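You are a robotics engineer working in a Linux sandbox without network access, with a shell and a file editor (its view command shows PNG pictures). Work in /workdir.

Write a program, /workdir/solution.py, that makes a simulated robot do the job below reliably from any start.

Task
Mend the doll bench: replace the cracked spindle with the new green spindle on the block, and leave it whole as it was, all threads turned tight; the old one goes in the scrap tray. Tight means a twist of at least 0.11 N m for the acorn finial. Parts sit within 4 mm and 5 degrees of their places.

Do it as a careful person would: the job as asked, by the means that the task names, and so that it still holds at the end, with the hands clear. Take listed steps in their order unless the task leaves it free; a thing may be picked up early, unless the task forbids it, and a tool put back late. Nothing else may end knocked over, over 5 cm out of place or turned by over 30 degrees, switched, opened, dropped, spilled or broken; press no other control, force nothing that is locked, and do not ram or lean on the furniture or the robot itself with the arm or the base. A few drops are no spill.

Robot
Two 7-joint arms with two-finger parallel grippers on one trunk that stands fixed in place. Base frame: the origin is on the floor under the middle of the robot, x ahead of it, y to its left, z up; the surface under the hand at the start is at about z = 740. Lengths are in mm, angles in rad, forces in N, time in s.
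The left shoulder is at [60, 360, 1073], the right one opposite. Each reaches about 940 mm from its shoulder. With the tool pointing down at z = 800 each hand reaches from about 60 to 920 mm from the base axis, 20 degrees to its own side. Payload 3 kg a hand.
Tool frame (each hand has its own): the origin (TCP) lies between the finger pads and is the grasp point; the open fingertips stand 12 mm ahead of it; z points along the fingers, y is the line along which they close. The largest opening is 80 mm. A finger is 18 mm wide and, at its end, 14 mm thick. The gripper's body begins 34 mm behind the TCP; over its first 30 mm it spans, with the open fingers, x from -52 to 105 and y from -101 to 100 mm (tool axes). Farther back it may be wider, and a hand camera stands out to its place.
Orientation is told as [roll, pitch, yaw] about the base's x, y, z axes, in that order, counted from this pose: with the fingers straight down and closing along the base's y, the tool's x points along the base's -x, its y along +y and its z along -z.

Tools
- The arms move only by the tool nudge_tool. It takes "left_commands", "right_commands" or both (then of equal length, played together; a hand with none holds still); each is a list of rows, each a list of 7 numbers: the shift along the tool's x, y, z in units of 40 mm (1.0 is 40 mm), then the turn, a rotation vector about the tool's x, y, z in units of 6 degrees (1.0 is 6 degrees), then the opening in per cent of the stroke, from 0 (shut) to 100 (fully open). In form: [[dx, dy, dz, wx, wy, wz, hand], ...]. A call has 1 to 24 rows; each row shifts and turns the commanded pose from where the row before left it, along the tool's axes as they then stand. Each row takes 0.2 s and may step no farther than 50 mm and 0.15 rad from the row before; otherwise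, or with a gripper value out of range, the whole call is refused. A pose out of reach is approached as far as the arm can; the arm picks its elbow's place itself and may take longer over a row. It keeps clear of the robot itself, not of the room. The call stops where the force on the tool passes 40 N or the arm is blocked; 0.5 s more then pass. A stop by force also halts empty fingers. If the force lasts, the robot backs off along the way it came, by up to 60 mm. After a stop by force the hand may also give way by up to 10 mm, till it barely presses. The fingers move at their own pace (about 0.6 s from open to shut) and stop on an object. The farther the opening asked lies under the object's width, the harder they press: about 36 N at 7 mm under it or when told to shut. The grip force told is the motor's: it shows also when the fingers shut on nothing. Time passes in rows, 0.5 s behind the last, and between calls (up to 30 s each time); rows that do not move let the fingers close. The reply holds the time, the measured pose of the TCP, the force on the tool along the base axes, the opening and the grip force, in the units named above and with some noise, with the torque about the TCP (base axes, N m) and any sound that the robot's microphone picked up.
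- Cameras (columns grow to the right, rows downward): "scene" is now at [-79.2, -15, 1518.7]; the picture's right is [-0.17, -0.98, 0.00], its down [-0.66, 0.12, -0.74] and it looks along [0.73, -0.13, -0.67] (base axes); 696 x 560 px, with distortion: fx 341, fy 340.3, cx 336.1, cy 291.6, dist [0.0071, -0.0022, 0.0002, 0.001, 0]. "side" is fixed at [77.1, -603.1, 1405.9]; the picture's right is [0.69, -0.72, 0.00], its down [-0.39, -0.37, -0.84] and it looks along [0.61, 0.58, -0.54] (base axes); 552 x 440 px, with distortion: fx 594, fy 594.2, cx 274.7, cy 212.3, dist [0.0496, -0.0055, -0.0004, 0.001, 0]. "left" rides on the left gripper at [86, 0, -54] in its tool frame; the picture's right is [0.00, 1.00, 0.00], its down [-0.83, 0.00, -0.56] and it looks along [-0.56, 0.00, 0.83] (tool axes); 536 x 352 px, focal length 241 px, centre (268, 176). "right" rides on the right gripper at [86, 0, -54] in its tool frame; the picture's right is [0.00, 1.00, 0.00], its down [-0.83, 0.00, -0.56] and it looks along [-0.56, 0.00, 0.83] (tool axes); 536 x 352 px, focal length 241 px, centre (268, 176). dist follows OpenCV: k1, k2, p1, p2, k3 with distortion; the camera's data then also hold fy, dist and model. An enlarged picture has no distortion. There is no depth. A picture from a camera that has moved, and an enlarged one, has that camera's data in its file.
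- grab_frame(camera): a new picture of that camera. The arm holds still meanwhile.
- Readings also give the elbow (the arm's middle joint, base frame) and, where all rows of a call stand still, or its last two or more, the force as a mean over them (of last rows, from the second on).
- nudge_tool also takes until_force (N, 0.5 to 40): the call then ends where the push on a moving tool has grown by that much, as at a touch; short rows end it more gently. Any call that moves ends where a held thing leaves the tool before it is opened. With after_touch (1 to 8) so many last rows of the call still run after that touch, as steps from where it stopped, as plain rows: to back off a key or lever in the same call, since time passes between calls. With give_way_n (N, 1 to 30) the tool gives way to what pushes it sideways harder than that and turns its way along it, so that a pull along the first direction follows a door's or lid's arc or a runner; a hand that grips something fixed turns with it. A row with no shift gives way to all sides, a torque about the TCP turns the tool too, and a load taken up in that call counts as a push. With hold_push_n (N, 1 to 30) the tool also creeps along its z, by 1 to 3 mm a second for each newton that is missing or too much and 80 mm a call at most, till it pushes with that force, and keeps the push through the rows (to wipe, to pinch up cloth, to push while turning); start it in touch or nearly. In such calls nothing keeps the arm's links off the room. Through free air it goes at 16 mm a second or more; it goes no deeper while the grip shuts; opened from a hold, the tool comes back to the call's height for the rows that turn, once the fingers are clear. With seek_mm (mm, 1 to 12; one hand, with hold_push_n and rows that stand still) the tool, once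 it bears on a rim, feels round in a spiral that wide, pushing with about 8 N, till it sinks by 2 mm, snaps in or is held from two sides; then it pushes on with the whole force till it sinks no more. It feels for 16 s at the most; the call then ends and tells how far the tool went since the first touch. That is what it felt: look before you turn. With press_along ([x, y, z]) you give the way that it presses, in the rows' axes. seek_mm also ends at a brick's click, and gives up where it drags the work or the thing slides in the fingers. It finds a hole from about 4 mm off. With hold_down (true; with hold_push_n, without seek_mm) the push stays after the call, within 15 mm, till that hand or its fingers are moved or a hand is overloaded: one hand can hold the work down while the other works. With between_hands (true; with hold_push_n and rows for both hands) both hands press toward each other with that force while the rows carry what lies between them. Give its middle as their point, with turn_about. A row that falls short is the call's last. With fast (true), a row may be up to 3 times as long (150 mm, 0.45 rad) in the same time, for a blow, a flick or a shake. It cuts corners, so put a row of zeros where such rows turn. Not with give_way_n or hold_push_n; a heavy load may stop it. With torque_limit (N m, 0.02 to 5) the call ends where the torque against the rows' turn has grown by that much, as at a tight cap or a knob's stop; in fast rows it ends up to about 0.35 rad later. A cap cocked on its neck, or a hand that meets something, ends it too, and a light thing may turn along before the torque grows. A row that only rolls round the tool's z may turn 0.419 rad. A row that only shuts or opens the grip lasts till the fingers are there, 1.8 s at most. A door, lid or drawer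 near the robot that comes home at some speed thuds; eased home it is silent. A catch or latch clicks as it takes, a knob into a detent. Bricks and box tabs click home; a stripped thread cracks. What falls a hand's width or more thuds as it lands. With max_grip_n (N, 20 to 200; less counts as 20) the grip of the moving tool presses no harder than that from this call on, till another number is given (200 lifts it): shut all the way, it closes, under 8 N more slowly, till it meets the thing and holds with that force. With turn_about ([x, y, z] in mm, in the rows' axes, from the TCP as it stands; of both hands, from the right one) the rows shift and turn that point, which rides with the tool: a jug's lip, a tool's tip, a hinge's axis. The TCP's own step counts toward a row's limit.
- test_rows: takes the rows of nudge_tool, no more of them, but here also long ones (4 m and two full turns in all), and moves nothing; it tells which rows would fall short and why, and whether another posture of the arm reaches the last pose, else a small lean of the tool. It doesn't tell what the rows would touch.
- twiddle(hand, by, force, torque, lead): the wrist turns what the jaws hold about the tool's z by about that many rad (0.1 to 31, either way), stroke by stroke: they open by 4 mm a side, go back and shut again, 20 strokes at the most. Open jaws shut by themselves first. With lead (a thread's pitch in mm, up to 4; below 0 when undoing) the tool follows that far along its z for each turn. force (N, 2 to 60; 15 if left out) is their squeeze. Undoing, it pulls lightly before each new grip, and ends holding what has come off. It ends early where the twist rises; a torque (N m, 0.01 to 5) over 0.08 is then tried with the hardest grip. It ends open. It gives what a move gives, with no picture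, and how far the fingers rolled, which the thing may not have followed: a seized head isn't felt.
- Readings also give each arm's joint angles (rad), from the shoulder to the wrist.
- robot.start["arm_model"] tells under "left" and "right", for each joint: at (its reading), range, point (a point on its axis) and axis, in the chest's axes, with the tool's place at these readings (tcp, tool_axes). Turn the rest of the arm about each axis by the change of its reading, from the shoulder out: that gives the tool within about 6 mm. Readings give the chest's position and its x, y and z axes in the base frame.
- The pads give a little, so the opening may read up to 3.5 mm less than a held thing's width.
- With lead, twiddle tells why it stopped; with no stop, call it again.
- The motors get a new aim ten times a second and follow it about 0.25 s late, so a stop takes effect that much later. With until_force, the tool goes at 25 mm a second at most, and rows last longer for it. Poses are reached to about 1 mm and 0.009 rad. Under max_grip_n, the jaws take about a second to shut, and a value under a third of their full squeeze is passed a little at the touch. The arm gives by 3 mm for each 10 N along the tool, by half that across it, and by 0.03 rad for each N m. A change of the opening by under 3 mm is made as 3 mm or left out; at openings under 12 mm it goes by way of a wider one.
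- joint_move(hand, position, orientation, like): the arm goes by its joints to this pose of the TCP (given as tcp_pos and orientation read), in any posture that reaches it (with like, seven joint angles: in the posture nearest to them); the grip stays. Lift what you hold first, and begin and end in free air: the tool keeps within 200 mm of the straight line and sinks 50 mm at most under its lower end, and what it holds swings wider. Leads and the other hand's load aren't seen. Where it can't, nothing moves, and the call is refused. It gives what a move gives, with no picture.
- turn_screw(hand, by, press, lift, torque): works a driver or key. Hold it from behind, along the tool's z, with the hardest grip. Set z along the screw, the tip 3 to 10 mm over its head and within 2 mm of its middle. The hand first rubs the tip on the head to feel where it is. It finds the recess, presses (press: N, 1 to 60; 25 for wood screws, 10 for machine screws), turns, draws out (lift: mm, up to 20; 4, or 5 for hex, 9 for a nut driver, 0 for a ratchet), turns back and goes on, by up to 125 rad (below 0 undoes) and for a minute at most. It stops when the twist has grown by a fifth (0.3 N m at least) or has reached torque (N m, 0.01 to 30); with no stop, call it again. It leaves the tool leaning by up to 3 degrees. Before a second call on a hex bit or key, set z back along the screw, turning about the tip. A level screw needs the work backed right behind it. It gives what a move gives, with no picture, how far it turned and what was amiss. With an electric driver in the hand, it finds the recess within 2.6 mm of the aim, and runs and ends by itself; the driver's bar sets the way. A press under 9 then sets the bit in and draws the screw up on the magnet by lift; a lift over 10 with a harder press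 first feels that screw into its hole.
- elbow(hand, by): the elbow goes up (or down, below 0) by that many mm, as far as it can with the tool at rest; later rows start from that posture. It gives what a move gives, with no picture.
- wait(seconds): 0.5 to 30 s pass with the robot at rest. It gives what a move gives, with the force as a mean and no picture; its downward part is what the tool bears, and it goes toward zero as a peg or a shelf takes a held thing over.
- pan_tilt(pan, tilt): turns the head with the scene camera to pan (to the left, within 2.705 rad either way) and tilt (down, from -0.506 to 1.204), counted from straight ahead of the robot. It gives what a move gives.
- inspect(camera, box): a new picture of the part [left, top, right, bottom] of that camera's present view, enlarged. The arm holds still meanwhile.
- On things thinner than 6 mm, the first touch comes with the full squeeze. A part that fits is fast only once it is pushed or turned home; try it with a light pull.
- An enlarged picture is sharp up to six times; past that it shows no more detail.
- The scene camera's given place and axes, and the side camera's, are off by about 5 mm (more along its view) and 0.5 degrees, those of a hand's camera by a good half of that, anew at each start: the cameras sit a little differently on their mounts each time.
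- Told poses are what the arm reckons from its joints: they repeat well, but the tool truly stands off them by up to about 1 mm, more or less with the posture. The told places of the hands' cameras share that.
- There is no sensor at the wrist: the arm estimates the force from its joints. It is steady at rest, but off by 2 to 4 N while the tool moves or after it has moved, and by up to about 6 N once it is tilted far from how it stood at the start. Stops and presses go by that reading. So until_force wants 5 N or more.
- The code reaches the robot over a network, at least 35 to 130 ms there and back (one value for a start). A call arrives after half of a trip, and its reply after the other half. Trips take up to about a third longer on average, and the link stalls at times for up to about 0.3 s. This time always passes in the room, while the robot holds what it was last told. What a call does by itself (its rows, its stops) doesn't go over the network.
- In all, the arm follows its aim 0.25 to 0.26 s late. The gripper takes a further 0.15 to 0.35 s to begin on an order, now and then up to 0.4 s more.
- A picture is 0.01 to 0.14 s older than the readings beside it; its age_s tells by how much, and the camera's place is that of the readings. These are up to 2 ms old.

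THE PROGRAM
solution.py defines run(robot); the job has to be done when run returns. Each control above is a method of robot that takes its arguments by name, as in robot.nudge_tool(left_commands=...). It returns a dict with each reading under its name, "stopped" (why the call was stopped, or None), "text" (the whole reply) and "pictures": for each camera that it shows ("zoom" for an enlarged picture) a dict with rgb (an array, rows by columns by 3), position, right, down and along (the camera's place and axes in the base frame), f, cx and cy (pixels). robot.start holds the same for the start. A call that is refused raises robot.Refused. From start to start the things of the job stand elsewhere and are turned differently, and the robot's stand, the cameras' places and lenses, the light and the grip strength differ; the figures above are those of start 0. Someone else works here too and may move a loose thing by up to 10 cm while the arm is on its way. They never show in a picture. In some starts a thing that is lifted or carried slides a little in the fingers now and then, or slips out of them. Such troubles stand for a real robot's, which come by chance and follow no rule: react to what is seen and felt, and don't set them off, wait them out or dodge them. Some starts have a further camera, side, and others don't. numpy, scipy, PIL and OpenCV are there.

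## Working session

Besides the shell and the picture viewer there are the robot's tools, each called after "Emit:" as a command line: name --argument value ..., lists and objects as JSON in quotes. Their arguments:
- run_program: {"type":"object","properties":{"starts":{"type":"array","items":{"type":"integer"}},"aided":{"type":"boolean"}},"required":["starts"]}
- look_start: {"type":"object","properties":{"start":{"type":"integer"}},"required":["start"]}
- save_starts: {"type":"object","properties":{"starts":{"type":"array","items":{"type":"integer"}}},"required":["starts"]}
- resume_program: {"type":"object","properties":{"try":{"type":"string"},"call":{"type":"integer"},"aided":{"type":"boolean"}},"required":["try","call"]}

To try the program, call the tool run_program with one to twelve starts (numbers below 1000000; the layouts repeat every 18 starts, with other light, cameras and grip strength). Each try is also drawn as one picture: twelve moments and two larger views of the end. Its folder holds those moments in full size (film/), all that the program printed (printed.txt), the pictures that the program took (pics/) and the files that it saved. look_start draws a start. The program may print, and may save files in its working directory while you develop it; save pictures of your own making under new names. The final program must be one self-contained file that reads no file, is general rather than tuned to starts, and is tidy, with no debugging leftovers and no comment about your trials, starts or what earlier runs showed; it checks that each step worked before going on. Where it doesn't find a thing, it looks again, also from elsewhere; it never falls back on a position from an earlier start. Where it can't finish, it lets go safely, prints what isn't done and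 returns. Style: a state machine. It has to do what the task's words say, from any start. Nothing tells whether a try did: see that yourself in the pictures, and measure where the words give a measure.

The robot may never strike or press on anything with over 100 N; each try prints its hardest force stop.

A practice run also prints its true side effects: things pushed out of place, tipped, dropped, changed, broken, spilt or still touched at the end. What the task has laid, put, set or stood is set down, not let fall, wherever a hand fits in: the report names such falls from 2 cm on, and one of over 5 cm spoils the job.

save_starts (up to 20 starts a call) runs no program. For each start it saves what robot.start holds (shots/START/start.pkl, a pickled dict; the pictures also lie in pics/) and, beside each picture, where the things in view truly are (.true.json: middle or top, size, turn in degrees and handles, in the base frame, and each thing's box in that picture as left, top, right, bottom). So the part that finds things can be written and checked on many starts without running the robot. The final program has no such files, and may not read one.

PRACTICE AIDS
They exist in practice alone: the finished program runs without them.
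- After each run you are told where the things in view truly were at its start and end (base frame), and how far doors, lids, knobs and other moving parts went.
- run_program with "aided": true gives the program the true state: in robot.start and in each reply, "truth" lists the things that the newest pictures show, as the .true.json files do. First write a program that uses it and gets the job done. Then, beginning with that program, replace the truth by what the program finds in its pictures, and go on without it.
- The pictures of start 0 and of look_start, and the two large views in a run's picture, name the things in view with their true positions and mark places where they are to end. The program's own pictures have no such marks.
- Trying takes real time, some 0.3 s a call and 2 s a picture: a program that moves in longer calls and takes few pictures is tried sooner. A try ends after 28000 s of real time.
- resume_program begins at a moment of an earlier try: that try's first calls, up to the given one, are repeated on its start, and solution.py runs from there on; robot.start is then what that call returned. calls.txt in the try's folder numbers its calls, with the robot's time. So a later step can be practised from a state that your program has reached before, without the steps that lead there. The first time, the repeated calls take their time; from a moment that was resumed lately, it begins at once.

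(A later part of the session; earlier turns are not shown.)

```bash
        hand, part = self.worker, self.cracked
        room, layer, option = self.scrap_plan(alone=False)
        if layer is not hand or room < 0:
            raise Setback("the tray is out of reach")
        self.room.travel(hand, raised(option[1][0], 90))
        self.refind(self.tray, hand)
        self.lay(hand, self.scrap_plan(alone=False)[2])
        self.look(hand)
        return State.BUILD

    def build(self):
        hand = self.worker
        part = next((p for p in [self.new, self.rail, self.crest, *self.acorns[::-1]] if not p.fitted), None)
        if part is None:
            return State.TIGHTEN
        if not hand.load:
            self.take(hand, part)
            hand.move(raised(hand.aim, 25), 5)
        proud = THREAD_TURNS * THREAD_PITCH if part in self.acorns else 0.0
        angles = range(0, 360, 10) if part is self.new else (0, 180) if part.round else (0,)
        seats = [raised(part.seat, proud) @ turn("z", a * DEG) for a in angles]

        def goal(seat):
            return self.bench.pose @ seat @ np.linalg.inv(hand.grip)

        seat = seats[self.room.roomiest(hand, [goal(seat) for seat in seats], opening=part.width + 14,
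                                        touch=self.bench.members())]
        above = STUD_TOP + 28 - seat[2, 3]
        self.room.travel(hand, goal(pose((0, 40, above)) @ seat))
        self.refind(self.bench, hand)
        hand.move(goal(raised(seat, above)))
        hand.move(goal(raised(seat, part.clear - proud)))
        self.refind(self.bench, hand)
        hand.move(goal(raised(seat, part.clear - proud - 4)), 4)
        if part is self.new:
            hand.reach(goal(raised(seat, 9)), 2)
            for _ in range(3):
                hand.push(30)
        else:
            hand.reach(goal(raised(seat, -1)), 2.5)
        print(part.name, "height", hand.pose[2, 3] - goal(seat)[2, 3], hand.read("wrist_force"))
        self.check_grip(hand, self.look(hand))
        print(part.name, "height", hand.pose[2, 3] - goal(seat)[2, 3])
        if part is self.new:
            hand.reach(hand.pose, 2)
        part.fitted, part.proud = True, proud
        self.release(hand, self.bench.pose @ seat)
        self.refind(self.bench, hand)
        self.measure([part])
        return State.BUILD

    def measure(self, parts):
        """How far the parts stand off their seats, seen from behind the bench."""
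        hand = self.worker
        goal = self.lookout(np.pi / 2, 70, 255)
        if goal is None:
            return
        self.room.travel(hand, goal, 60)
        view = self.look(hand, apply(self.bench.pose, UP * 200))
        self.track(self.bench, [view])
        for part in parts:
            result = fit(part.shape, part.pose, [view], (0.3, 0.3, 8, 0, 0 if part.round else 0.1, 0),
                         self.background(part), 12)
            off = np.linalg.inv(self.bench.pose @ part.seat) @ result.pose
            print("measure", part.name, off[:3, 3].round(2), round(off[2, 0] / DEG, 2), round(result.support, 2), result.count)

    def tighten(self):
        self.hold()
        for acorn in self.acorns:
            if acorn.proud:
                self.over_finial(acorn)
                self.spin(acorn, -1, THREAD_TURNS + 1.4)
                acorn.proud = 0.0
                self.bench.settle(self.bench.pose)
                self.wring(acorn, self.over_finial(acorn)[1], -1, 2)
                self.worker.move(raised(self.worker.aim, 62), 20)
        self.measure(self.acorns)
        self.let_go()
        return State.TURN_BACK

    def turn_back(self):
        self.carry_bench(self.first_pose)
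        return State.CHECK

    def check(self):
        self.rest(self.worker)
        return State.DONE


def run(robot):
    Job(robot).run()
E
cat > ../debug.py <<'E'


# ---- development wrapper
import pickle, time, traceback, base64, zlib
LOG=open('log.txt','w')
_print=print
def print(*a):
    line=' '.join(str(x) for x in a).replace('\n',' ')
    LOG.write(line+'\n'); LOG.flush()
    if line.startswith(('Trying','The bench','Not done','ERR')): _print(line)
np.set_printoptions(suppress=True,precision=2,linewidth=200)
DBG={'n':0,'truth':{}, 'pics':0}
def truth_bench():
    th=DBG.get('last') or []
    s=[t for t in th if t['name']=='doll bench seat']
    if not s: return None
    s=s[0]; T=pose(s['centre'])@turn('z',s['yaw']*DEG)@pose((0,32.5,-101))
    A=[(0,-32.5)];B=[s['centre'][:2]]
    for t in th:
        if 'centre' not in t or t is s: continue
        l=apply(np.linalg.inv(T),t['centre'])
        if abs(l[1])<3 and 110<l[2]<216 and t['tilt']<2:
            xs=np.array([-88,-51,-17,0,17,51,88]); x=xs[np.argmin(abs(xs-l[0]))]
            if abs(x-l[0])<2.5 and ('spindle' not in t['name'] or 'rail' in t['name'] or abs(l[2]-117)<2): A.append((x,0));B.append(t['centre'][:2])
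    A=np.array(A,float);B=np.array(B,float); a=A-A.mean(0); b=B-B.mean(0)
    num=(a[:,0]*b[:,1]-a[:,1]*b[:,0]).sum()+57.3**2*np.sin(s['yaw']*DEG); den=(a*b).sum()+57.3**2*np.cos(s['yaw']*DEG)
    R=turn('z',np.arctan2(num,den))
    return pose((*(B.mean(0)-R[:2,:2]@A.mean(0)),740))@R
def short(t): return f"{t['name'][:12]} {[int(x) for x in t['centre']]} {t['yaw']:.0f}/{t['tilt']}".replace(', ',',')
_call=Hand.call
def call(self,control,**k):
    r=_call(self,control,**k); DBG['n']+=1
    if r.get('truth') and control in('grab_frame','inspect'): DBG['last']=r['truth']
    if control not in('grab_frame','inspect'):
        L=self.readings;h=self.name
        extra=[l[:150] for l in r['text'].split('\n') if not l.startswith(('left_','right_','chest','head','time_s','right joints','left joints','stopped'))]
        rows=k.get(h+'_commands',[])
        print(f"  {DBG['n']} {control[:5]} {h[0]} t{L['time_s']:.0f} n{len(rows)} {L[h+'_tcp_pos']} y{yaw_of(self.pose)/DEG:.1f} t{tilt_of(self.pose)/DEG:.1f} F{L[h+'_wrist_force']} Tz{L[h+'_wrist_torque'][2]} w{L[h+'_gripper_width']} g{L[h+'_finger_force']} q{np.round(L[h+'_joint angles'],2).tolist()} {r['stopped'] or ''} {extra or ''}".replace(', ',','))
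    return r
Hand.call=call
_view=Job.view_of
def view_of(self,picture,hand,at):
    v=_view(self,picture,hand,at); DBG['pics']+=1
    v.n=DBG['n']
    rec=dict(picture=dict(picture,rgb=cv2.imencode('.png',picture['rgb'])[1]),hand=hand and hand.name,at=at,truth=DBG.get('last'),error=v.camera.error.copy(),masked=np.packbits(v.masked>0),
        tool=hand and hand.pose,width=hand and hand.width,load=hand and hand.load and self.room.things.index(hand.load),grip=hand and hand.grip,
        things=[(t.name,t.pose,getattr(t,'fitted',None),getattr(t,'proud',0),getattr(t,'seat',None)) for t in self.room.things])
    pickle.dump(rec,open(f"v{DBG['n']:04d}.pkl",'wb'))
    print(f"  {DBG['n']} view {hand and hand.name}")
    return v
Job.view_of=view_of
_fit=fit
def fit(shape,start,views,play,others=(),reach=12,calibrate=()):
    r=_fit(shape,start,views,play,others,reach,calibrate); DBG['fit']=r; return r
_track=Job.track
def track(self,thing,views,*a,**k):
    before=thing.pose; ok=_track(self,thing,views,*a,**k); r=DBG['fit']
    d=np.linalg.inv(before)@thing.pose
    msg=f"    track {thing.name} ok={ok} s{r.support:.2f} n{r.count} at {thing.pose[:3,3]} moved {d[:3,3]} {heading(d[:3,0])/DEG:.2f}"
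    if thing is self.bench:
        T=truth_bench()
        if T is not None: e=np.linalg.inv(T)@thing.pose; msg+=f" ERR {e[:2,3]} {heading(e[:3,0])/DEG:.2f}"
    elif DBG.get('last'):
        c=apply(thing.pose,(thing.boxes[:,0].min(0)+thing.boxes[:,1].max(0))/2)
        t=min((t for t in DBG['last'] if 'centre' in t),key=lambda t:np.linalg.norm(c-t['centre']),default=None)
        if t: msg+=f" ERR {c-t['centre']} {short(t)}"
    print(msg); return ok
Job.track=track
_grip=Job.check_grip
def check_grip(self,hand,view,*a,**k):
    g=hand.grip; part=hand.load; out=_grip(self,hand,view,*a,**k); r=DBG['fit']; d=hand.grip@np.linalg.inv(g)
    msg=f"    grip {part.name} s{r.support:.2f} n{r.count} shift {d[:3,3]} turn {Rotation.from_matrix(d[:3,:3]).as_rotvec(degrees=True)}"
    if DBG.get('last'):
        c=apply(hand.pose@hand.grip,(part.boxes[:,0].min(0)+part.boxes[:,1].max(0))/2)
        t=min((t for t in DBG['last'] if 'centre' in t),key=lambda t:np.linalg.norm(c-t['centre']),default=None)
        if t: msg+=f" ERR(tool) {hand.pose[:3,:3].T@(c-t['centre'])} {short(t)}"
    print(msg); return out
Job.check_grip=check_grip
def dump(job):
    r=job.hands[0].robot; v=job.views; job.views=[]; rd=job.hands[0].readings
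    for h in job.hands: h.robot=None; h.readings=None
    def plain(o):
        if isinstance(o,(Job,Hand,Arm,Camera,Thing,Room,TableMap)):
            if id(o) in memo: return ('ref',memo[id(o)])
            memo[id(o)]=len(memo); n=memo[id(o)]
            return ('obj',n,type(o).__name__,{k:plain(x) for k,x in o.__dict__.items() if k not in('distances','shape','boxes','skin')})
        if isinstance(o,State): return ('state',o.name)
        if isinstance(o,list): return ('list',[plain(x) for x in o])
        return ('val',o)
    memo={}
    data=plain(job)
    for h in job.hands: h.robot=r; h.readings=rd
    job.views=v
    return zlib.compress(pickle.dumps(data))
def load(blob,robot):
    memo={}
    def build(d):
        if d[0]=='ref': return memo[d[1]]
        if d[0]=='state': return State[d[1]]
        if d[0]=='list': return [build(x) for x in d[1]]
        if d[0]=='val': return d[1]
        o=object.__new__(globals()[d[2]]); memo[d[1]]=o
        for k,x in d[3].items(): setattr(o,k,build(x))
        if isinstance(o,Thing):
            o.shape={'bench':FRAME,'tray':TRAY,'block':STAND,'rail':RAIL,'crest board':CREST,'finial':ACORN}.get(o.name,SPINDLE); o.boxes,o.skin=bounds(o.shape),skin(o.shape)
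        if isinstance(o,TableMap):
            o.distances=(ndimage.distance_transform_edt(np.arange(o.SHAPE[2])*o.CELL>=o.heights[...,None])-0.5)*o.CELL
        return o
    job=build(pickle.loads(zlib.decompress(blob)))
    rd=dict(robot.start) if robot else {}
    for h in job.hands: h.robot=robot; h.readings=rd
    return job
def wrap(name):
    f=getattr(Job,name)
    def g(self):
        print(f"== {name} after call {DBG['n']} t={self.worker.readings['time_s']} cpu={time.process_time():.0f}")
        open(f"s{DBG['n']:04d}.bin",'wb').write(dump(self))
        if name==STOP_AT: raise KeyboardInterrupt
        return f(self)
    setattr(Job,name,g)
for st in State:
    if st is not State.DONE: wrap(st.name.lower())
def run(robot):
    try:
        if RESUME:
            job=load(base64.b64decode(RESUME[1]),robot); DBG['n']=RESUME[0]
            fresh=Job.__new__(Job)
        else: job=Job(robot)
        if EXPERIMENT: EXPERIMENT(job)
        else: job.run()
    except KeyboardInterrupt: pass
    except Exception:
        print('ERR',traceback.format_exc()[-900:])
E
cat > ../build.py <<'E'
"""build.py [final] [stop=state] [resume=run:call] [exp=file]"""
import sys,glob,base64
src=''.join(open(f).read() for f in sorted(glob.glob('/workdir/dev/src/p*.py')))
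a=dict((x.split('=')+[''])[:2] for x in sys.argv[1:])
if 'final' not in a:
    src+='\nSTOP_AT=%r\nRESUME=None\nEXPERIMENT=None\n'%a.get('stop')
    if 'resume' in a:
        run,n=a['resume'].split(':'); src+='RESUME=(%d,%r)\n'%(int(n),base64.b64encode(open(f'/workdir/runs/{run}/s{int(n):04d}.bin','rb').read()).decode())
    src+=open('/workdir/dev/debug.py').read()
    if 'exp' in a: src+=open(a['exp']).read()
open('/workdir/solution.py','w').write(src)
compile(src,'solution.py','exec')
E
cd /workdir; python3 dev/build.py stop=turn_bench; wc solution.py
```

```text
 1611  8395 76314 solution.py
```

```bash
cd /workdir; ls; ls dev dev/src; wc dev/src/*; cat dev/src/p1_shapes.py
```

```text
dev
pics
runs
shots
solution.py
start0
summ.py
dev:
build.py
debug.py
e1.py
e10.py
e11.py
e2.py
e3.py
e4.py
e5.py
e6.py
e7.py
e8.py
e9.py
lib0.py
mont.py
rect.py
src
t1.py
t2.py
t3.py
vt.py

dev/src:
p1_shapes.py
p2_vision.py
p3_arms.py
p4_hand.py
p5_room.py
p6_job.py
  142   762  5490 dev/src/p1_shapes.py
  287  1710 14519 dev/src/p2_vision.py
  112   741  5771 dev/src/p3_arms.py
  105   457  4362 dev/src/p4_hand.py
  147   788  6615 dev/src/p5_room.py
  681  3469 32513 dev/src/p6_job.py
 1474  7927 69270 total
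"""Mend the doll bench: swap its cracked spindle for the new one and build it up again.

One hand, the worker, handles all parts. The other, the holder, presses the seat onto the
table wherever the worker pulls or twists. Things are found by fitting their outlines to
pictures, and moves are checked against a model of the arms and of what is on the table.
Lengths are in mm, angles in rad, forces in N; a pose is a 4 x 4 matrix in the base frame.
"""
import enum
import itertools
from collections import namedtuple

import cv2
import numpy as np
from scipy import ndimage
from scipy.spatial.transform import Rotation

TABLE_Z = 740.0
UP = np.array([0.0, 0.0, 1.0])
DEG = np.pi / 180


# ------------------------------------------------------------------------------ geometry

def pose(place=(0, 0, 0), axes=None):
    result = np.eye(4)
    result[:3, 3] = place
    if axes is not None:
        result[:3, :3] = axes
    return result


def turn(axis, angle):
    return pose(axes=Rotation.from_euler(axis, angle).as_matrix())


def nudged(twist):
    """The pose that shifts by twist[:3] and turns by the rotation vector twist[3:]."""
    return pose(twist[:3], Rotation.from_rotvec(twist[3:]).as_matrix())


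def apply(where, points):
    return np.asarray(points, float) @ where[:3, :3].T + where[:3, 3]


def heading(vector):
    return float(np.arctan2(vector[1], vector[0]))


def level(angle):
    return np.array([np.cos(angle), np.sin(angle), 0.0])


def wrapped(angle):
    return (angle + np.pi) % (2 * np.pi) - np.pi


def gap(a, b):
    """How far apart two poses are, and the angle between them."""
    between = np.linalg.inv(a) @ b
    return np.linalg.norm(between[:3, 3]), Rotation.from_matrix(between[:3, :3]).magnitude()


# -------------------------------------------------------------------------------- shapes
# A shape is a list of convex solids. Its origin is the middle of its foot, z points up and
# x runs along it. The bench's origin is under the middle of its back; its seat is at -y.

GREEN, YELLOW, GREY, PALE, PLAIN, HIDDEN = range(1, 7)
Solid = namedtuple("Solid", "corners colour")


def block(xs, ys, zs, colour):
    return Solid(np.array(list(itertools.product(xs, ys, zs)), float), colour)


def lathe(profile, colour, x=0.0, y=0.0):
    """A turned piece from its (height, radius) pairs."""
    ring = np.array([level(a) for a in np.arange(16) * np.pi / 8]) * 1.01
    return Solid(np.vstack([ring * radius + (x, y, z) for z, radius in profile]), colour)


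def placed(shape, where):
    return [Solid(apply(where, solid.corners), solid.colour) for solid in shape]


SEAT_Z = 75.0
POST_XS = (-88.0, 88.0)
SPINDLE_XS = (-51.0, -17.0, 17.0, 51.0)
SPINDLE_Z, RAIL_Z, CREST_Z, ACORN_Z, STUD_TOP = 63.0, 161.0, 173.0, 191.0, 201.0
SPINDLE_LENGTH = 108.0
THREAD_TURNS = 6.0
THREAD_PITCH = 1.0

FRAME = [block((-105, 105), (-80, 15), (57, SEAT_Z), GREEN)]
for post_x in POST_XS:
    FRAME += [lathe([(SEAT_Z, 6.8), (96, 8), (101.5, 6.3)], GREEN, post_x),
              lathe([(101.5, 6.3), (108.5, 8), (RAIL_Z - 0.1, 7.1)], GREEN, post_x),
              lathe([(RAIL_Z, 4), (CREST_Z - 0.1, 4)], PLAIN, post_x),
              lathe([(CREST_Z, 4), (189, 4)], PLAIN, post_x),
              lathe([(189, 3), (200, 3), (STUD_TOP, 2)], PLAIN, post_x)]
    FRAME += [lathe([(0, 9), (57, 11)], HIDDEN, post_x, y) for y in (0, -66)]

SPINDLE = [lathe([(0, 4.2), (11.9, 4.4)], PLAIN),
           lathe([(12, 6.2), (29, 6.7), (36, 5.4)], GREEN),
           lathe([(36, 5.4), (40.5, 6.4), (45, 5.4)], GREEN),
           lathe([(45, 5.4), (63, 5.8), (97, 4.6)], GREEN),
           lathe([(97, 3.2), (103, 3.2), (SPINDLE_LENGTH, 0.8)], PLAIN)]
RAIL = [block((-103, 103), (-11, 11), (0, 12), GREEN)]
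CREST = [block((-103, 103), (-9, 9), (0, 18), YELLOW),
         Solid(np.array([(66 * np.cos(a), y, 18 + 22 * np.sin(a))
                         for a in np.linspace(0, np.pi, 17) for y in (-8.75, 8.75)]), YELLOW)]
ACORN = [lathe([(0, 8.3), (4, 11.3), (14.5, 12), (21.5, 9.5), (27, 4.3), (30.6, 2)], GREEN)]
TRAY = [Solid(np.array([(x * (72 + 8 * np.cos(a)), y * (47 + 8 * np.sin(a)), z)
                        for x, y, z in itertools.product((-1, 1), (-1, 1), (0, 32))
                        for a in (0, np.pi / 4, np.pi / 2)]), GREY)]
TRAY_FLOOR = 4.0
STAND = [block((-27, 83), (-30, 30), (0, 24), PALE)]     # its origin is under the new spindle
IN_STAND = pose((0, 0, 12))


def bounds(shape):
    """The low and high corners of a box round each solid."""
    return np.array([[solid.corners.min(0), solid.corners.max(0)] for solid in shape])


def skin(shape):
    """Points spread along the edges of those boxes."""
    points = []
    for low, high in bounds(shape):
        counts = np.ceil((high - low) / 15).astype(int) + 1
        cells = np.indices(counts).reshape(3, -1).T
        on_edge = ((cells == 0) | (cells == counts - 1)).sum(1) >= 2
        points.append(low + (high - low) * cells[on_edge] / (counts - 1))
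    points = np.vstack(points)
    return points[np.unique(np.rint(points / 9), axis=0, return_index=True)[1]]


def finger_solids(width):
    """The two fingers at this opening, in the tool frame and a little too large."""
    sections = [(13, 10, -0.5, 15.5), (-7, 10.5, -0.5, 17), (-40, 13, 5, 32)]
    return [Solid(np.array([(sx * x, side * (width / 2 + y), z) for z, x, *ys in pair
                            for y in ys for sx in (-1, 1)], float), HIDDEN)
            for side in (-1, 1) for pair in (sections[:2], sections[1:])]
```

```bash
cd /workdir; cat dev/src/p2_vision.py
```

```text
# -------------------------------------------------------------------------------- vision

Fit = namedtuple("Fit", "pose support count")
ON_TABLE = (60, 60, 0, 0, 0, 0.8)       # how far a fit may shift and turn, in the shape's axes
ROUND_ON_TABLE = (60, 60, 0, 0, 0, 0)
CAMERA_PLAY = (3, 3, 4, 0.006, 0.006, 0.006)


def ramp(value, low, high):
    return np.clip((value - low) / (high - low), 0, 1).astype(np.float32)


def sample(image, pixels):
    """The image's values at these (x, y) places, 0 outside it."""
    return ndimage.map_coordinates(image, [pixels[..., 1], pixels[..., 0]], order=1)


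class Camera:
    """What is known about how a camera sits differently from the way it is told."""

    def __init__(self):
        self.error = np.zeros(6)


class View:
    """A picture, sorted by colours, with the robot's own parts masked out."""

    def __init__(self, camera, picture, robot_solids):
        self.camera = camera
        self.told = pose(picture["position"],
                         np.column_stack([picture[k] for k in ("right", "down", "along")]))
        self.focal = picture["f"]
        self.centre = np.array([picture["cx"], picture["cy"]]) - 0.5
        rgb = picture["rgb"].astype(np.float32)
        self.size = np.array(rgb.shape[1::-1])
        self.masked = np.zeros(rgb.shape[:2], np.uint8)
        self.draw(robot_solids, self.masked)
        self.masked = ndimage.maximum_filter(self.masked, 5)

        r, g, b = cv2.split(cv2.GaussianBlur(rgb, (0, 0), 0.6))
        self.tint = {GREEN: g - r, YELLOW: (r + g) / 2 - b, GREY: b - r, PALE: r - b}
        r, g, b = np.log(r + 8), np.log(g + 8), np.log(b + 8)
        green = ramp(g - np.maximum(r, b), 0.1, 0.26)
        yellow = np.minimum(ramp(np.minimum(r, g) - b, 0.6, 0.9), ramp(r - g, -0.15, -0.05))
        warmth = cv2.GaussianBlur(r - b, (0, 0), 1.0)
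        dull = (green + yellow < 0.3) & (self.masked == 0)
        table = np.zeros_like(self.masked)
        self.draw([block((480, 900), (-550, 450), (TABLE_Z - 1, TABLE_Z), PLAIN)], table)
        table = dull & (table > 0) if np.sum(dull & (table > 0)) > 500 else self.masked < 255
        warmth -= np.percentile(warmth[table], 70, method="nearest")
        light = g - np.median(g[table & (abs(warmth) < 0.06)])
        grey = ramp(-warmth, 0.1, 0.26) * ramp(-light, -0.25, -0.05) * (1 - green)
        pale = ramp(warmth, 0.05, 0.17) * (1 - green) * (1 - yellow)
        self.match = {GREEN: green, YELLOW: yellow, GREY: grey, PALE: pale}
        self.wood = dull & (abs(warmth) + 0.2 * np.maximum(light, 0) < 0.13)

    @property
    def pose(self):
        return self.told @ nudged(self.camera.error)

    def pixels(self, local):
        return local[..., :2] / np.maximum(local[..., 2:], 1.0) * self.focal + self.centre

    def project(self, points):
        return self.pixels(apply(np.linalg.inv(self.pose), points))

    def lookup(self, image, pixels, outside):
        x, y = np.moveaxis(np.rint(pixels).astype(int), -1, 0)
        inside = (x >= 0) & (y >= 0) & (x < self.size[0]) & (y < self.size[1])
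        return np.where(inside, image[y * inside, x * inside], outside)

    def draw(self, solids, labels):
        """Paints the solids' colours, the highest last; returns their rims in camera axes."""
        inverse = np.linalg.inv(self.pose)
        rims = [None] * len(solids)
        for i in np.argsort([solid.corners[:, 2].max() for solid in solids], kind="stable"):
            local = apply(inverse, solids[i].corners)
            ahead, behind = local[local[:, 2] >= 10], local[local[:, 2] < 10]
            if len(ahead) < 3:
                continue
            share = (ahead[:, None, 2:] - 10) / (ahead[:, None, 2:] - behind[:, 2:])
            cuts = ahead[:, None] + share * (behind - ahead[:, None])
            local = np.vstack([ahead, cuts.reshape(-1, 3)])
            pixels = self.pixels(local).astype(np.float32)
            hull = cv2.convexHull(pixels, returnPoints=False)[:, 0]
            cv2.fillConvexPoly(labels, np.rint(pixels[hull] * 8).astype(np.int32),
                               solids[i].colour, shift=3)
            rims[i] = local[hull]
        return rims

    def labels(self, solids):
        labels = np.zeros_like(self.masked)
        rims = self.draw(solids, labels)
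        return np.maximum(labels, self.masked), rims

    def outline(self, solids, others):
        """Points on the colour edges that the solids should show, with normals and colours."""
        labels, rims = self.labels(solids + others)
        shown = [(rim, solid.colour) for rim, solid in zip(rims, solids)
                 if rim is not None and solid.colour != HIDDEN]
        if not shown:
            return np.zeros((0, 3)), np.zeros((0, 2)), np.zeros(0, int)
        starts = np.vstack([rim for rim, _ in shown])
        ends = np.vstack([np.roll(rim, -1, 0) for rim, _ in shown])
        colours = np.concatenate([np.full(len(rim), colour) for rim, colour in shown])
        steps = self.pixels(ends) - self.pixels(starts)
        lengths = np.linalg.norm(steps, axis=1) + 1e-9
        total = np.cumsum(lengths)
        along = np.arange(0.5, total[-1], np.clip(total[-1] / 400, 1.5, 4))
        edge = np.searchsorted(total, along)
        share = (1 - (total[edge] - along) / lengths[edge])[:, None]
        near, far = (1 - share) / starts[edge, 2:], share / ends[edge, 2:]
        points = (starts[edge] * near + ends[edge] * far) / (near + far)
        normals = steps[edge, ::-1] * (1, -1) / lengths[edge, None]
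        colours = colours[edge]
        pixels = self.pixels(points)
        inner = self.lookup(labels, pixels - 1.2 * normals, HIDDEN)
        outer = self.lookup(labels, pixels + 2.2 * normals, HIDDEN)
        plain = colours == PLAIN
        keep = (inner == colours) & (outer != colours) & (outer != HIDDEN)
        keep &= ~plain | (outer == GREEN) | (outer == YELLOW)
        normals[plain] *= -1
        return points[keep], normals[keep], np.where(plain, outer, colours)[keep]

    def edges(self, pixels, normals, colours, reach):
        """How far along each normal the picture's edge lies, and how clear it is (0 to 1)."""
        offsets = np.arange(-reach - 3, reach + 3.1, 0.5)
        lines = pixels[:, None] + normals[:, None] * offsets[:, None]
        match, tint = np.zeros((2,) + lines.shape[:2])
        for colour in np.unique(colours):
            rows = colours == colour
            match[rows] = sample(self.match[colour], lines[rows])
            tint[rows] = sample(self.tint[colour], lines[rows])
        smooth = ndimage.uniform_filter1d(match, 3, axis=1)
        drop = smooth[:, 3:-9] - smooth[:, 9:-3]
        best = np.argmax(drop * (1 - 0.4 * abs(offsets[6:-6]) / reach), axis=1)
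        rows = np.arange(len(best))
        window = best[:, None] + np.arange(2, 11)
        slope = np.maximum(-np.gradient(tint, axis=1)[rows[:, None], window], 1e-6) ** 2
        return (slope * offsets[window]).sum(1) / slope.sum(1), ramp(drop[rows, best], 0.2, 0.6)


def fit(shape, start, views, play, others=(), reach=12, calibrate=()):
    """Moves the shape, and the cameras to calibrate, till its outline lies on the pictures'."""
    play = np.concatenate([play] + [CAMERA_PLAY] * len(calibrate)) + 1e-9
    state = np.concatenate([np.zeros(6)] + [camera.error for camera in calibrate])
    reaches = [r for r in (30, 20, 12, 8, 5) if r <= reach] + [3, 3, 3]
    for reach in reaches:
        where = start @ nudged(state[:6])
        slopes, misses, weights = [], [], []
        for view in views:
            points, normals, colours = view.outline(placed(shape, where), list(others))
            miss, weight = view.edges(view.pixels(points), normals, colours, reach)
            pull = np.column_stack([normals, -(normals * points[:, :2]).sum(1) / points[:, 2]])
            pull *= view.focal / points[:, 2:]
            to_shape = np.linalg.inv(where) @ view.pose
            own_pull = pull @ to_shape[:3, :3].T
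            slope = np.zeros((len(points), len(state)))
            slope[:, :6] = np.hstack([own_pull, np.cross(apply(to_shape, points), own_pull)])
            if view.camera in calibrate:
                first = 6 + 6 * calibrate.index(view.camera)
                slope[:, first:first + 6] = -np.hstack([pull, np.cross(points, pull)])
            slopes.append(slope)
            misses.append(miss)
            weights.append(weight)
        slope, miss, weight = np.vstack(slopes) * play, np.hstack(misses), np.hstack(weights)
        left = miss
        for scale in (0.6, 0.4, 0.25, 0.2):
            weighed = slope.T * weight / (1 + (left / (scale * reach)) ** 2) / 2
            step = np.linalg.solve(weighed @ slope + np.eye(len(state)), weighed @ miss - state / play)
            left = miss - slope @ step
        state += step * play
        for i, camera in enumerate(calibrate):
            camera.error = state[6 + 6 * i:12 + 6 * i].copy()
    support = np.sum(weight * (abs(left) < 1.5)) / max(len(left), 1)
    return Fit(start @ nudged(state[:6]), float(support), len(left))


def candidates(shape, rest, views, spots, others, count):
    """The likeliest poses of a shape that rests like this over one of these table spots."""
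    solids = [solid for solid in placed(shape, rest) if solid.colour < PLAIN]
    random = np.random.default_rng(0)
    core, colours = [], []
    for solid in solids:
        number = int(np.clip(np.ptp(solid.corners, axis=0).max() / 8, 2, 20))
        core.append(random.dirichlet(np.full(len(solid.corners), 2 / len(solid.corners)), number)
                    @ solid.corners)
        colours += [solid.colour] * number
    core, colours = np.vstack(core), np.array(colours)
    corners = np.vstack([solid.corners for solid in solids])
    low, high = corners.min(0) - 16, corners.max(0) + 16
    shares = [(x, y, 0.5) for x in np.linspace(0, 1, 5) for y in np.linspace(0, 1, 5)
              if {x, y} & {0, 1}]
    halo = low + np.array(shares) * (high - low)
    anchor = core[np.argmin(np.linalg.norm(core[:, :2], axis=1))]

    maps = []
    for view in views:
        unseen = ndimage.maximum_filter(view.labels(others)[0], 5) > 0
        match = {c: ndimage.maximum_filter(view.match[c], 3) for c in set(colours)}
        match[0] = np.maximum.reduce(list(match.values()))
        maps.append({c: np.where(unseen, np.nan, image) for c, image in match.items()})

    def shows(points, colour):
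        values = np.array([view.lookup(match[colour], view.project(points), np.nan)
                           for view, match in zip(views, maps)])
        axes = (0,) + tuple(range(2, values.ndim))
        return np.nansum(values, axes) / (np.isfinite(values).sum(axes) + 0.1 * values[0, 0].size)

    spots = np.column_stack([spots, np.full(len(spots), TABLE_Z)])
    spots = spots[shows(spots + anchor * UP, 0) > 0.45]
    if not len(spots):
        return []
    size = np.ptp(corners[:, :2], axis=0).max()
    yaws = np.arange(0, 360, 6 if size > 50 else 360) * DEG
    scores = np.zeros((len(spots), len(yaws)))
    for k, yaw in enumerate(yaws):
        for colour in set(colours):
            points = apply(turn("z", yaw), core[colours == colour])
            scores[:, k] += shows(spots[:, None] + points, colour) / len(set(colours))
        scores[:, k] -= 0.7 * shows(spots[:, None] + apply(turn("z", yaw), halo), 0)
    found = []
    while len(found) < count and scores.max() > 0.2:
        i, k = np.unravel_index(scores.argmax(), scores.shape)
        found.append(pose(spots[i]) @ turn("z", yaws[k]) @ rest)
        close = np.linalg.norm(spots - spots[i], axis=1) < 25
        scores[np.ix_(close, abs(wrapped(yaws - yaws[k])) < 0.5)] = 0
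    return found


def find(shape, rests, views, spots, others=(), count=4):
    """The best fit of a shape that rests on the table in one of the given ways."""
    best = Fit(None, 0.0, 0)
    for rest in rests:
        resting = placed(shape, rest)
        for guess in candidates(shape, rest, views, spots, list(others), count):
            result = fit(resting, guess @ np.linalg.inv(rest), views, ON_TABLE, others, reach=8)
            if result.count >= 15 and result.support > best.support:
                best = result._replace(pose=result.pose @ rest)
    return best


class TableMap:
    """Where the table is bare, and how far any point is from the unknown things on it."""

    CELL = 10.0
    CORNER = np.array([250.0, -850.0, TABLE_Z])
    SHAPE = (100, 170, 40)
    STEEPEST, TALLEST = 2.7, 280.0      # of what is taken to rise behind the bare table

    def __init__(self, views, known):
        cells = np.stack([*np.indices(self.SHAPE[:2]), np.zeros(self.SHAPE[:2])], -1)
        cells = cells * self.CELL + self.CORNER
        seen, bare, covered = np.zeros((3,) + self.SHAPE[:2])
        for view in views:
            pixels = view.project(cells)
            labels = ndimage.maximum_filter(view.labels(known)[0], 5)
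            open_to_view = view.lookup(labels == 0, pixels, False)
            seen += open_to_view
            bare += open_to_view & view.lookup(view.wood, pixels, False)
            covered += view.lookup((labels > view.masked), pixels, False)
        top = np.where(seen > 0, bare > 0.4 * seen, covered > 0)
        blobs, count = ndimage.label(~top)
        top |= (np.bincount(blobs.ravel(), minlength=count + 1) < 10)[blobs]
        blobs, _ = ndimage.label(ndimage.binary_opening(top, np.ones((3, 3))))
        self.top = blobs == 1 + np.bincount(blobs.ravel(), minlength=2)[1:].argmax()
        self.spots = cells[self.top][:, :2]
        self.shore = ndimage.distance_transform_edt(self.top) * self.CELL

        rows = np.arange(self.SHAPE[0])[:, None]
        front = np.median(self.top.argmax(0)[self.top.any(0)])
        last_bare = np.maximum.accumulate(np.where(self.top, rows, front + 3), axis=0)
        self.heights = np.clip((rows - last_bare) * self.CELL * self.STEEPEST, 0, self.TALLEST)
        empty = np.arange(self.SHAPE[2]) * self.CELL >= self.heights[..., None]
        self.distances = (ndimage.distance_transform_edt(empty) - 0.5) * self.CELL

    def index(self, points):
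        return np.moveaxis((np.asarray(points) - self.CORNER) / self.CELL, -1, 0)

    def inland(self, points):
        """How far these points lie within the bare table."""
        return ndimage.map_coordinates(self.shore, self.index(points)[:2], order=1)

    def distance(self, points):
        return ndimage.map_coordinates(self.distances, self.index(points), order=1, mode="nearest")
```

```bash
cd /workdir; cat dev/src/p3_arms.py dev/src/p4_hand.py
```

```text
# ---------------------------------------------------------------------------------- arms

HAND_BALLS = np.array(      # x, y, z and radius, in the tool frame
    [(0, y, z, 23) for y in np.linspace(-81, 81, 7) for z in (-55, -90)]
    + [(-35, 0, -64, 23), (88, 0, -65, 22), (58, 0, -85, 15), (35, 0, -100, 15),
       (0, 0, -135, 52), (0, 0, -165, 70), (0, 0, -215, 52), (0, 0, -265, 52)], float)
CAMERA_IN_HAND = pose((86, 0, -54), np.array([[0, -0.827, -0.562], [1, 0, 0], [0, -0.562, 0.827]]))
BALL_CORNERS = np.array([c for c in itertools.product((-1, 0, 1), repeat=3) if any(c)], float)
BALL_CORNERS *= 1.15 / np.linalg.norm(BALL_CORNERS, axis=1, keepdims=True)


def tool_pose(place, yaw, tilt=0.0):
    """Fingers down; at yaw 0 the camera looks along x. A tilt lifts the camera's side."""
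    return pose(place) @ turn("z", yaw) @ turn("y", np.pi + tilt)


def yaw_of(tool):
    return heading(tool[:3, 1]) - np.pi / 2


def tilt_of(tool):
    return float(np.arctan2(-tool[:3, 2] @ level(yaw_of(tool)), -tool[2, 2]))


def raised(where, height):
    return pose(UP * height) @ where


def at_height(where, z):
    return raised(where, z - where[2, 3])


def finger_balls(width):
    return np.array([(0, side * (width / 2 + y), z, radius) for side in (-1, 1)
                     for y, z, radius in ((7, 4, 8), (10, -10, 10), (15, -24, 12))])


class Arm:
    """One arm's kinematics, and balls that stand for its body."""

    def __init__(self, model, chest):
        self.at, self.limits = np.array(model["at"]), np.array(model["range"])
        self.points = apply(chest, model["point"])
        self.axes = np.array(model["axis"]) @ chest[:3, :3].T
        self.axes /= np.linalg.norm(self.axes, axis=1, keepdims=True)
        self.tool = chest @ pose(model["tcp"], np.array(model["tool_axes"]).T)
        self.shoulder = self.points[0]
        self.sign = np.sign(self.axes[0, 2])

    def middle_yaw(self, place):
        """The yaw of a hand over this place whose last joint is in the middle of its range."""
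        return heading(place - self.shoulder) - self.sign * self.limits[6].mean()

    def unwound_yaw(self, tool):
        middle = self.middle_yaw(tool[:3, 3])
        return middle + wrapped(yaw_of(tool) - middle)

    def chain(self, joints):
        """For each row of joint angles: the joints' points and axes, and the tool's pose."""
        moved = np.tile(np.eye(4), (len(joints), 1, 1))
        points, axes = np.zeros((2, len(joints), 7, 3))
        for i, (point, axis) in enumerate(zip(self.points, self.axes)):
            points[:, i] = moved[:, :3, :3] @ point + moved[:, :3, 3]
            axes[:, i] = moved[:, :3, :3] @ axis
            step = np.tile(np.eye(4), (len(joints), 1, 1))
            step[:, :3, :3] = Rotation.from_rotvec(np.outer(joints[:, i] - self.at[i], axis)).as_matrix()
            step[:, :3, 3] = point - step[:, :3, :3] @ point
            moved = moved @ step
        return points, axes, moved @ self.tool

    def solve(self, goals):
        """Elbow-up joint angles for the goals, and how far these stay from their limits."""
        joints = np.tile([0, 0.3, 0, 1.8, 0, 0.8, 0], (len(goals), 1))
        joints[:, 0] = [self.sign * heading(goal[:3, 3] - self.shoulder) for goal in goals]
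        joints[:, 6] = [joints[i, 0] - self.sign * yaw_of(goal) for i, goal in enumerate(goals)]
        for _ in range(14):
            points, axes, tools = self.chain(joints)
            turning = Rotation.from_matrix(goals[:, :3, :3] @ tools[:, :3, :3].transpose(0, 2, 1))
            error = np.hstack([(goals - tools)[:, :3, 3] / 400, turning.as_rotvec()])
            rates = np.concatenate([np.cross(axes, tools[:, None, :3, 3] - points) / 400, axes], 2)
            rates[:, 2] = 0
            step = np.linalg.solve(rates @ rates.transpose(0, 2, 1) + 1e-3 * np.eye(7),
                                   rates @ error[..., None])[..., 0]
            joints += step * np.minimum(1, 0.5 / (abs(step).max(1, keepdims=True) + 1e-9))
        middle = self.limits[6].mean()
        joints[:, 6] = middle + wrapped(joints[:, 6] - middle)
        slack = np.minimum(joints - self.limits[:, 0], self.limits[:, 1] - joints)
        slack[:, 3] = np.minimum(slack[:, 3], joints[:, 3] - 0.6)
        return joints, np.where(np.linalg.norm(error, axis=1) < 0.005, slack.min(1), -1.0)

    def balls(self, joints, tools, extra):
        """Middles and radii of the forearm's and hand's balls, and of extra ones on the tool."""
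        points, axes, _ = self.chain(joints)
        elbow, wrist, across = points[:, 3], points[:, 5], axes[:, 5]
        forearm = [(0, 0, 58), (0, 78, 58), (0, -78, 58), (0.25, 70, 50), (0.25, -70, 50),
                   (0.5, 0, 80), (0.75, 0, 75), (1, 0, 90)]
        middles = [wrist + share * (elbow - wrist) + aside * across for share, aside, _ in forearm]
        hand = np.vstack([HAND_BALLS, extra])
        on_tool = hand[:, :3] @ tools[:, :3, :3].transpose(0, 2, 1) + tools[:, None, :3, 3]
        return (np.concatenate([np.stack(middles, 1), on_tool], 1),
                np.concatenate([[radius for *_, radius in forearm], hand[:, 3]]))

    def between(self, start, goal, step, angle_step):
        """Poses after the start up to the goal, turning the way the last joint allows."""
        yaws = self.unwound_yaw(start), self.unwound_yaw(goal)
        tilts = tilt_of(start), tilt_of(goal)
        turning = np.hypot(yaws[1] - yaws[0], tilts[1] - tilts[0])
        count = int(max(np.linalg.norm((goal - start)[:3, 3]) / step, turning / angle_step)) + 1
        ends = [np.array([*end[:3, 3], yaw, tilt]) for end, yaw, tilt in zip((start, goal), yaws, tilts)]
        return [tool_pose(row[:3], *row[3:]) for row in np.linspace(*ends, count + 1)[1:-1]] + [goal]


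# --------------------------------------------------------------------------------- hands

class Setback(Exception):
    """A step went wrong in a way that a fresh look and another try may mend."""


class Hand:
    """One arm with its gripper and camera. It is moved on from the pose it was last told."""

    def __init__(self, robot, name, readings):
        self.robot, self.name, self.readings = robot, name, readings
        chest = pose(readings["chest position"], np.array(readings["chest axes"]).T)
        self.arm = Arm(readings["arm_model"][name], chest)
        self.side = np.sign(self.arm.shoulder[1])
        self.camera = Camera()
        self.aim = self.pose
        self.opening = min(self.width, 80.0)
        self.load = None        # the thing held,
        self.grip = None        # and its pose in the tool frame

    def read(self, key):
        return np.array(self.readings[f"{self.name}_{key}"], float)

    @property
    def pose(self):
        axes = Rotation.from_euler("xyz", self.read("orientation")).as_matrix()
        return pose(self.read("tcp_pos"), axes * (-1, 1, -1))

    @property
    def width(self):
        return float(self.read("gripper_width"))

    def call(self, control, **arguments):
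        reply = getattr(self.robot, control)(**arguments)
        self.readings.update(reply)
        return reply

    def play(self, steps, **options):
        """One row for each (pose, opening); returns why the rows were stopped, if they were."""
        for first in range(0, len(steps), 24):
            rows = []
            for goal, self.opening in steps[first:first + 24]:
                step = np.linalg.inv(self.aim) @ goal
                turning = Rotation.from_matrix(step[:3, :3]).as_rotvec(degrees=True)
                rows.append(np.round([*step[:3, 3] / 40, *turning / 6, self.opening / 0.8], 7).tolist())
                self.aim = goal
            reply = self.call("nudge_tool", **{f"{self.name}_commands": rows}, **options)
            stop = reply["stopped"] or ("out of reach" if "out of reach" in reply["text"] else None)
            if stop or "hold_push_n" in options:
                self.aim = self.pose
            if stop:
                return stop
        return None

    def follow(self, path, opening=None, **options):
        opening = self.opening if opening is None else opening
        return self.play([(where, opening) for where in path + path[-1:]], **options)

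    def reach(self, goal, step=20.0, **options):
        """A straight move that may end at a touch."""
        return self.follow(self.arm.between(self.aim, goal, step, step * 0.006), **options)

    def go(self, path, opening=None):
        """A move through free air, which has to arrive."""
        stop = self.follow(path, opening)
        shift, angle = gap(self.pose, path[-1])
        if not stop and (shift > 1.3 or angle > 0.013):
            self.aim = self.pose
            stop = self.reach(path[-1], 10)
        if stop:
            raise Setback(f"the {self.name} hand was stopped: {stop}")

    def move(self, goal, step=20.0, opening=None):
        self.go(self.arm.between(self.aim, goal, step, min(step * 0.006, 0.14)), opening)

    def open(self, width):
        self.play([(self.aim, width)])

    def shut(self, force=200):
        self.play([(self.aim, 0.0)] * 2, max_grip_n=force)

    def roll(self, start, angle):
        """Poses from the start on that turn the hand about its own line, anticlockwise from above."""
        count = int(abs(angle) / 0.41) + 1
        return [start @ turn("z", -angle * i / count) for i in range(1, count + 1)]

    def push(self, force, **options):
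        """Presses straight down with this force."""
        along = [float(x) for x in -self.aim[2, :3]]
        return self.play([(self.aim, self.opening)] * 3, hold_push_n=force, press_along=along, **options)

    def resting_force(self):
        """The upward force on the tool, at rest."""
        self.call("wait", seconds=0.5)
        return float(self.read("wrist_force")[2])

    def balls(self, joints, tools, opening=None):
        extra = finger_balls(self.width if opening is None else opening)
        return self.arm.balls(joints, tools, extra)

    def balls_now(self):
        middles, radii = self.balls(self.read("joint angles")[None], self.pose[None])
        return middles[0], radii
```

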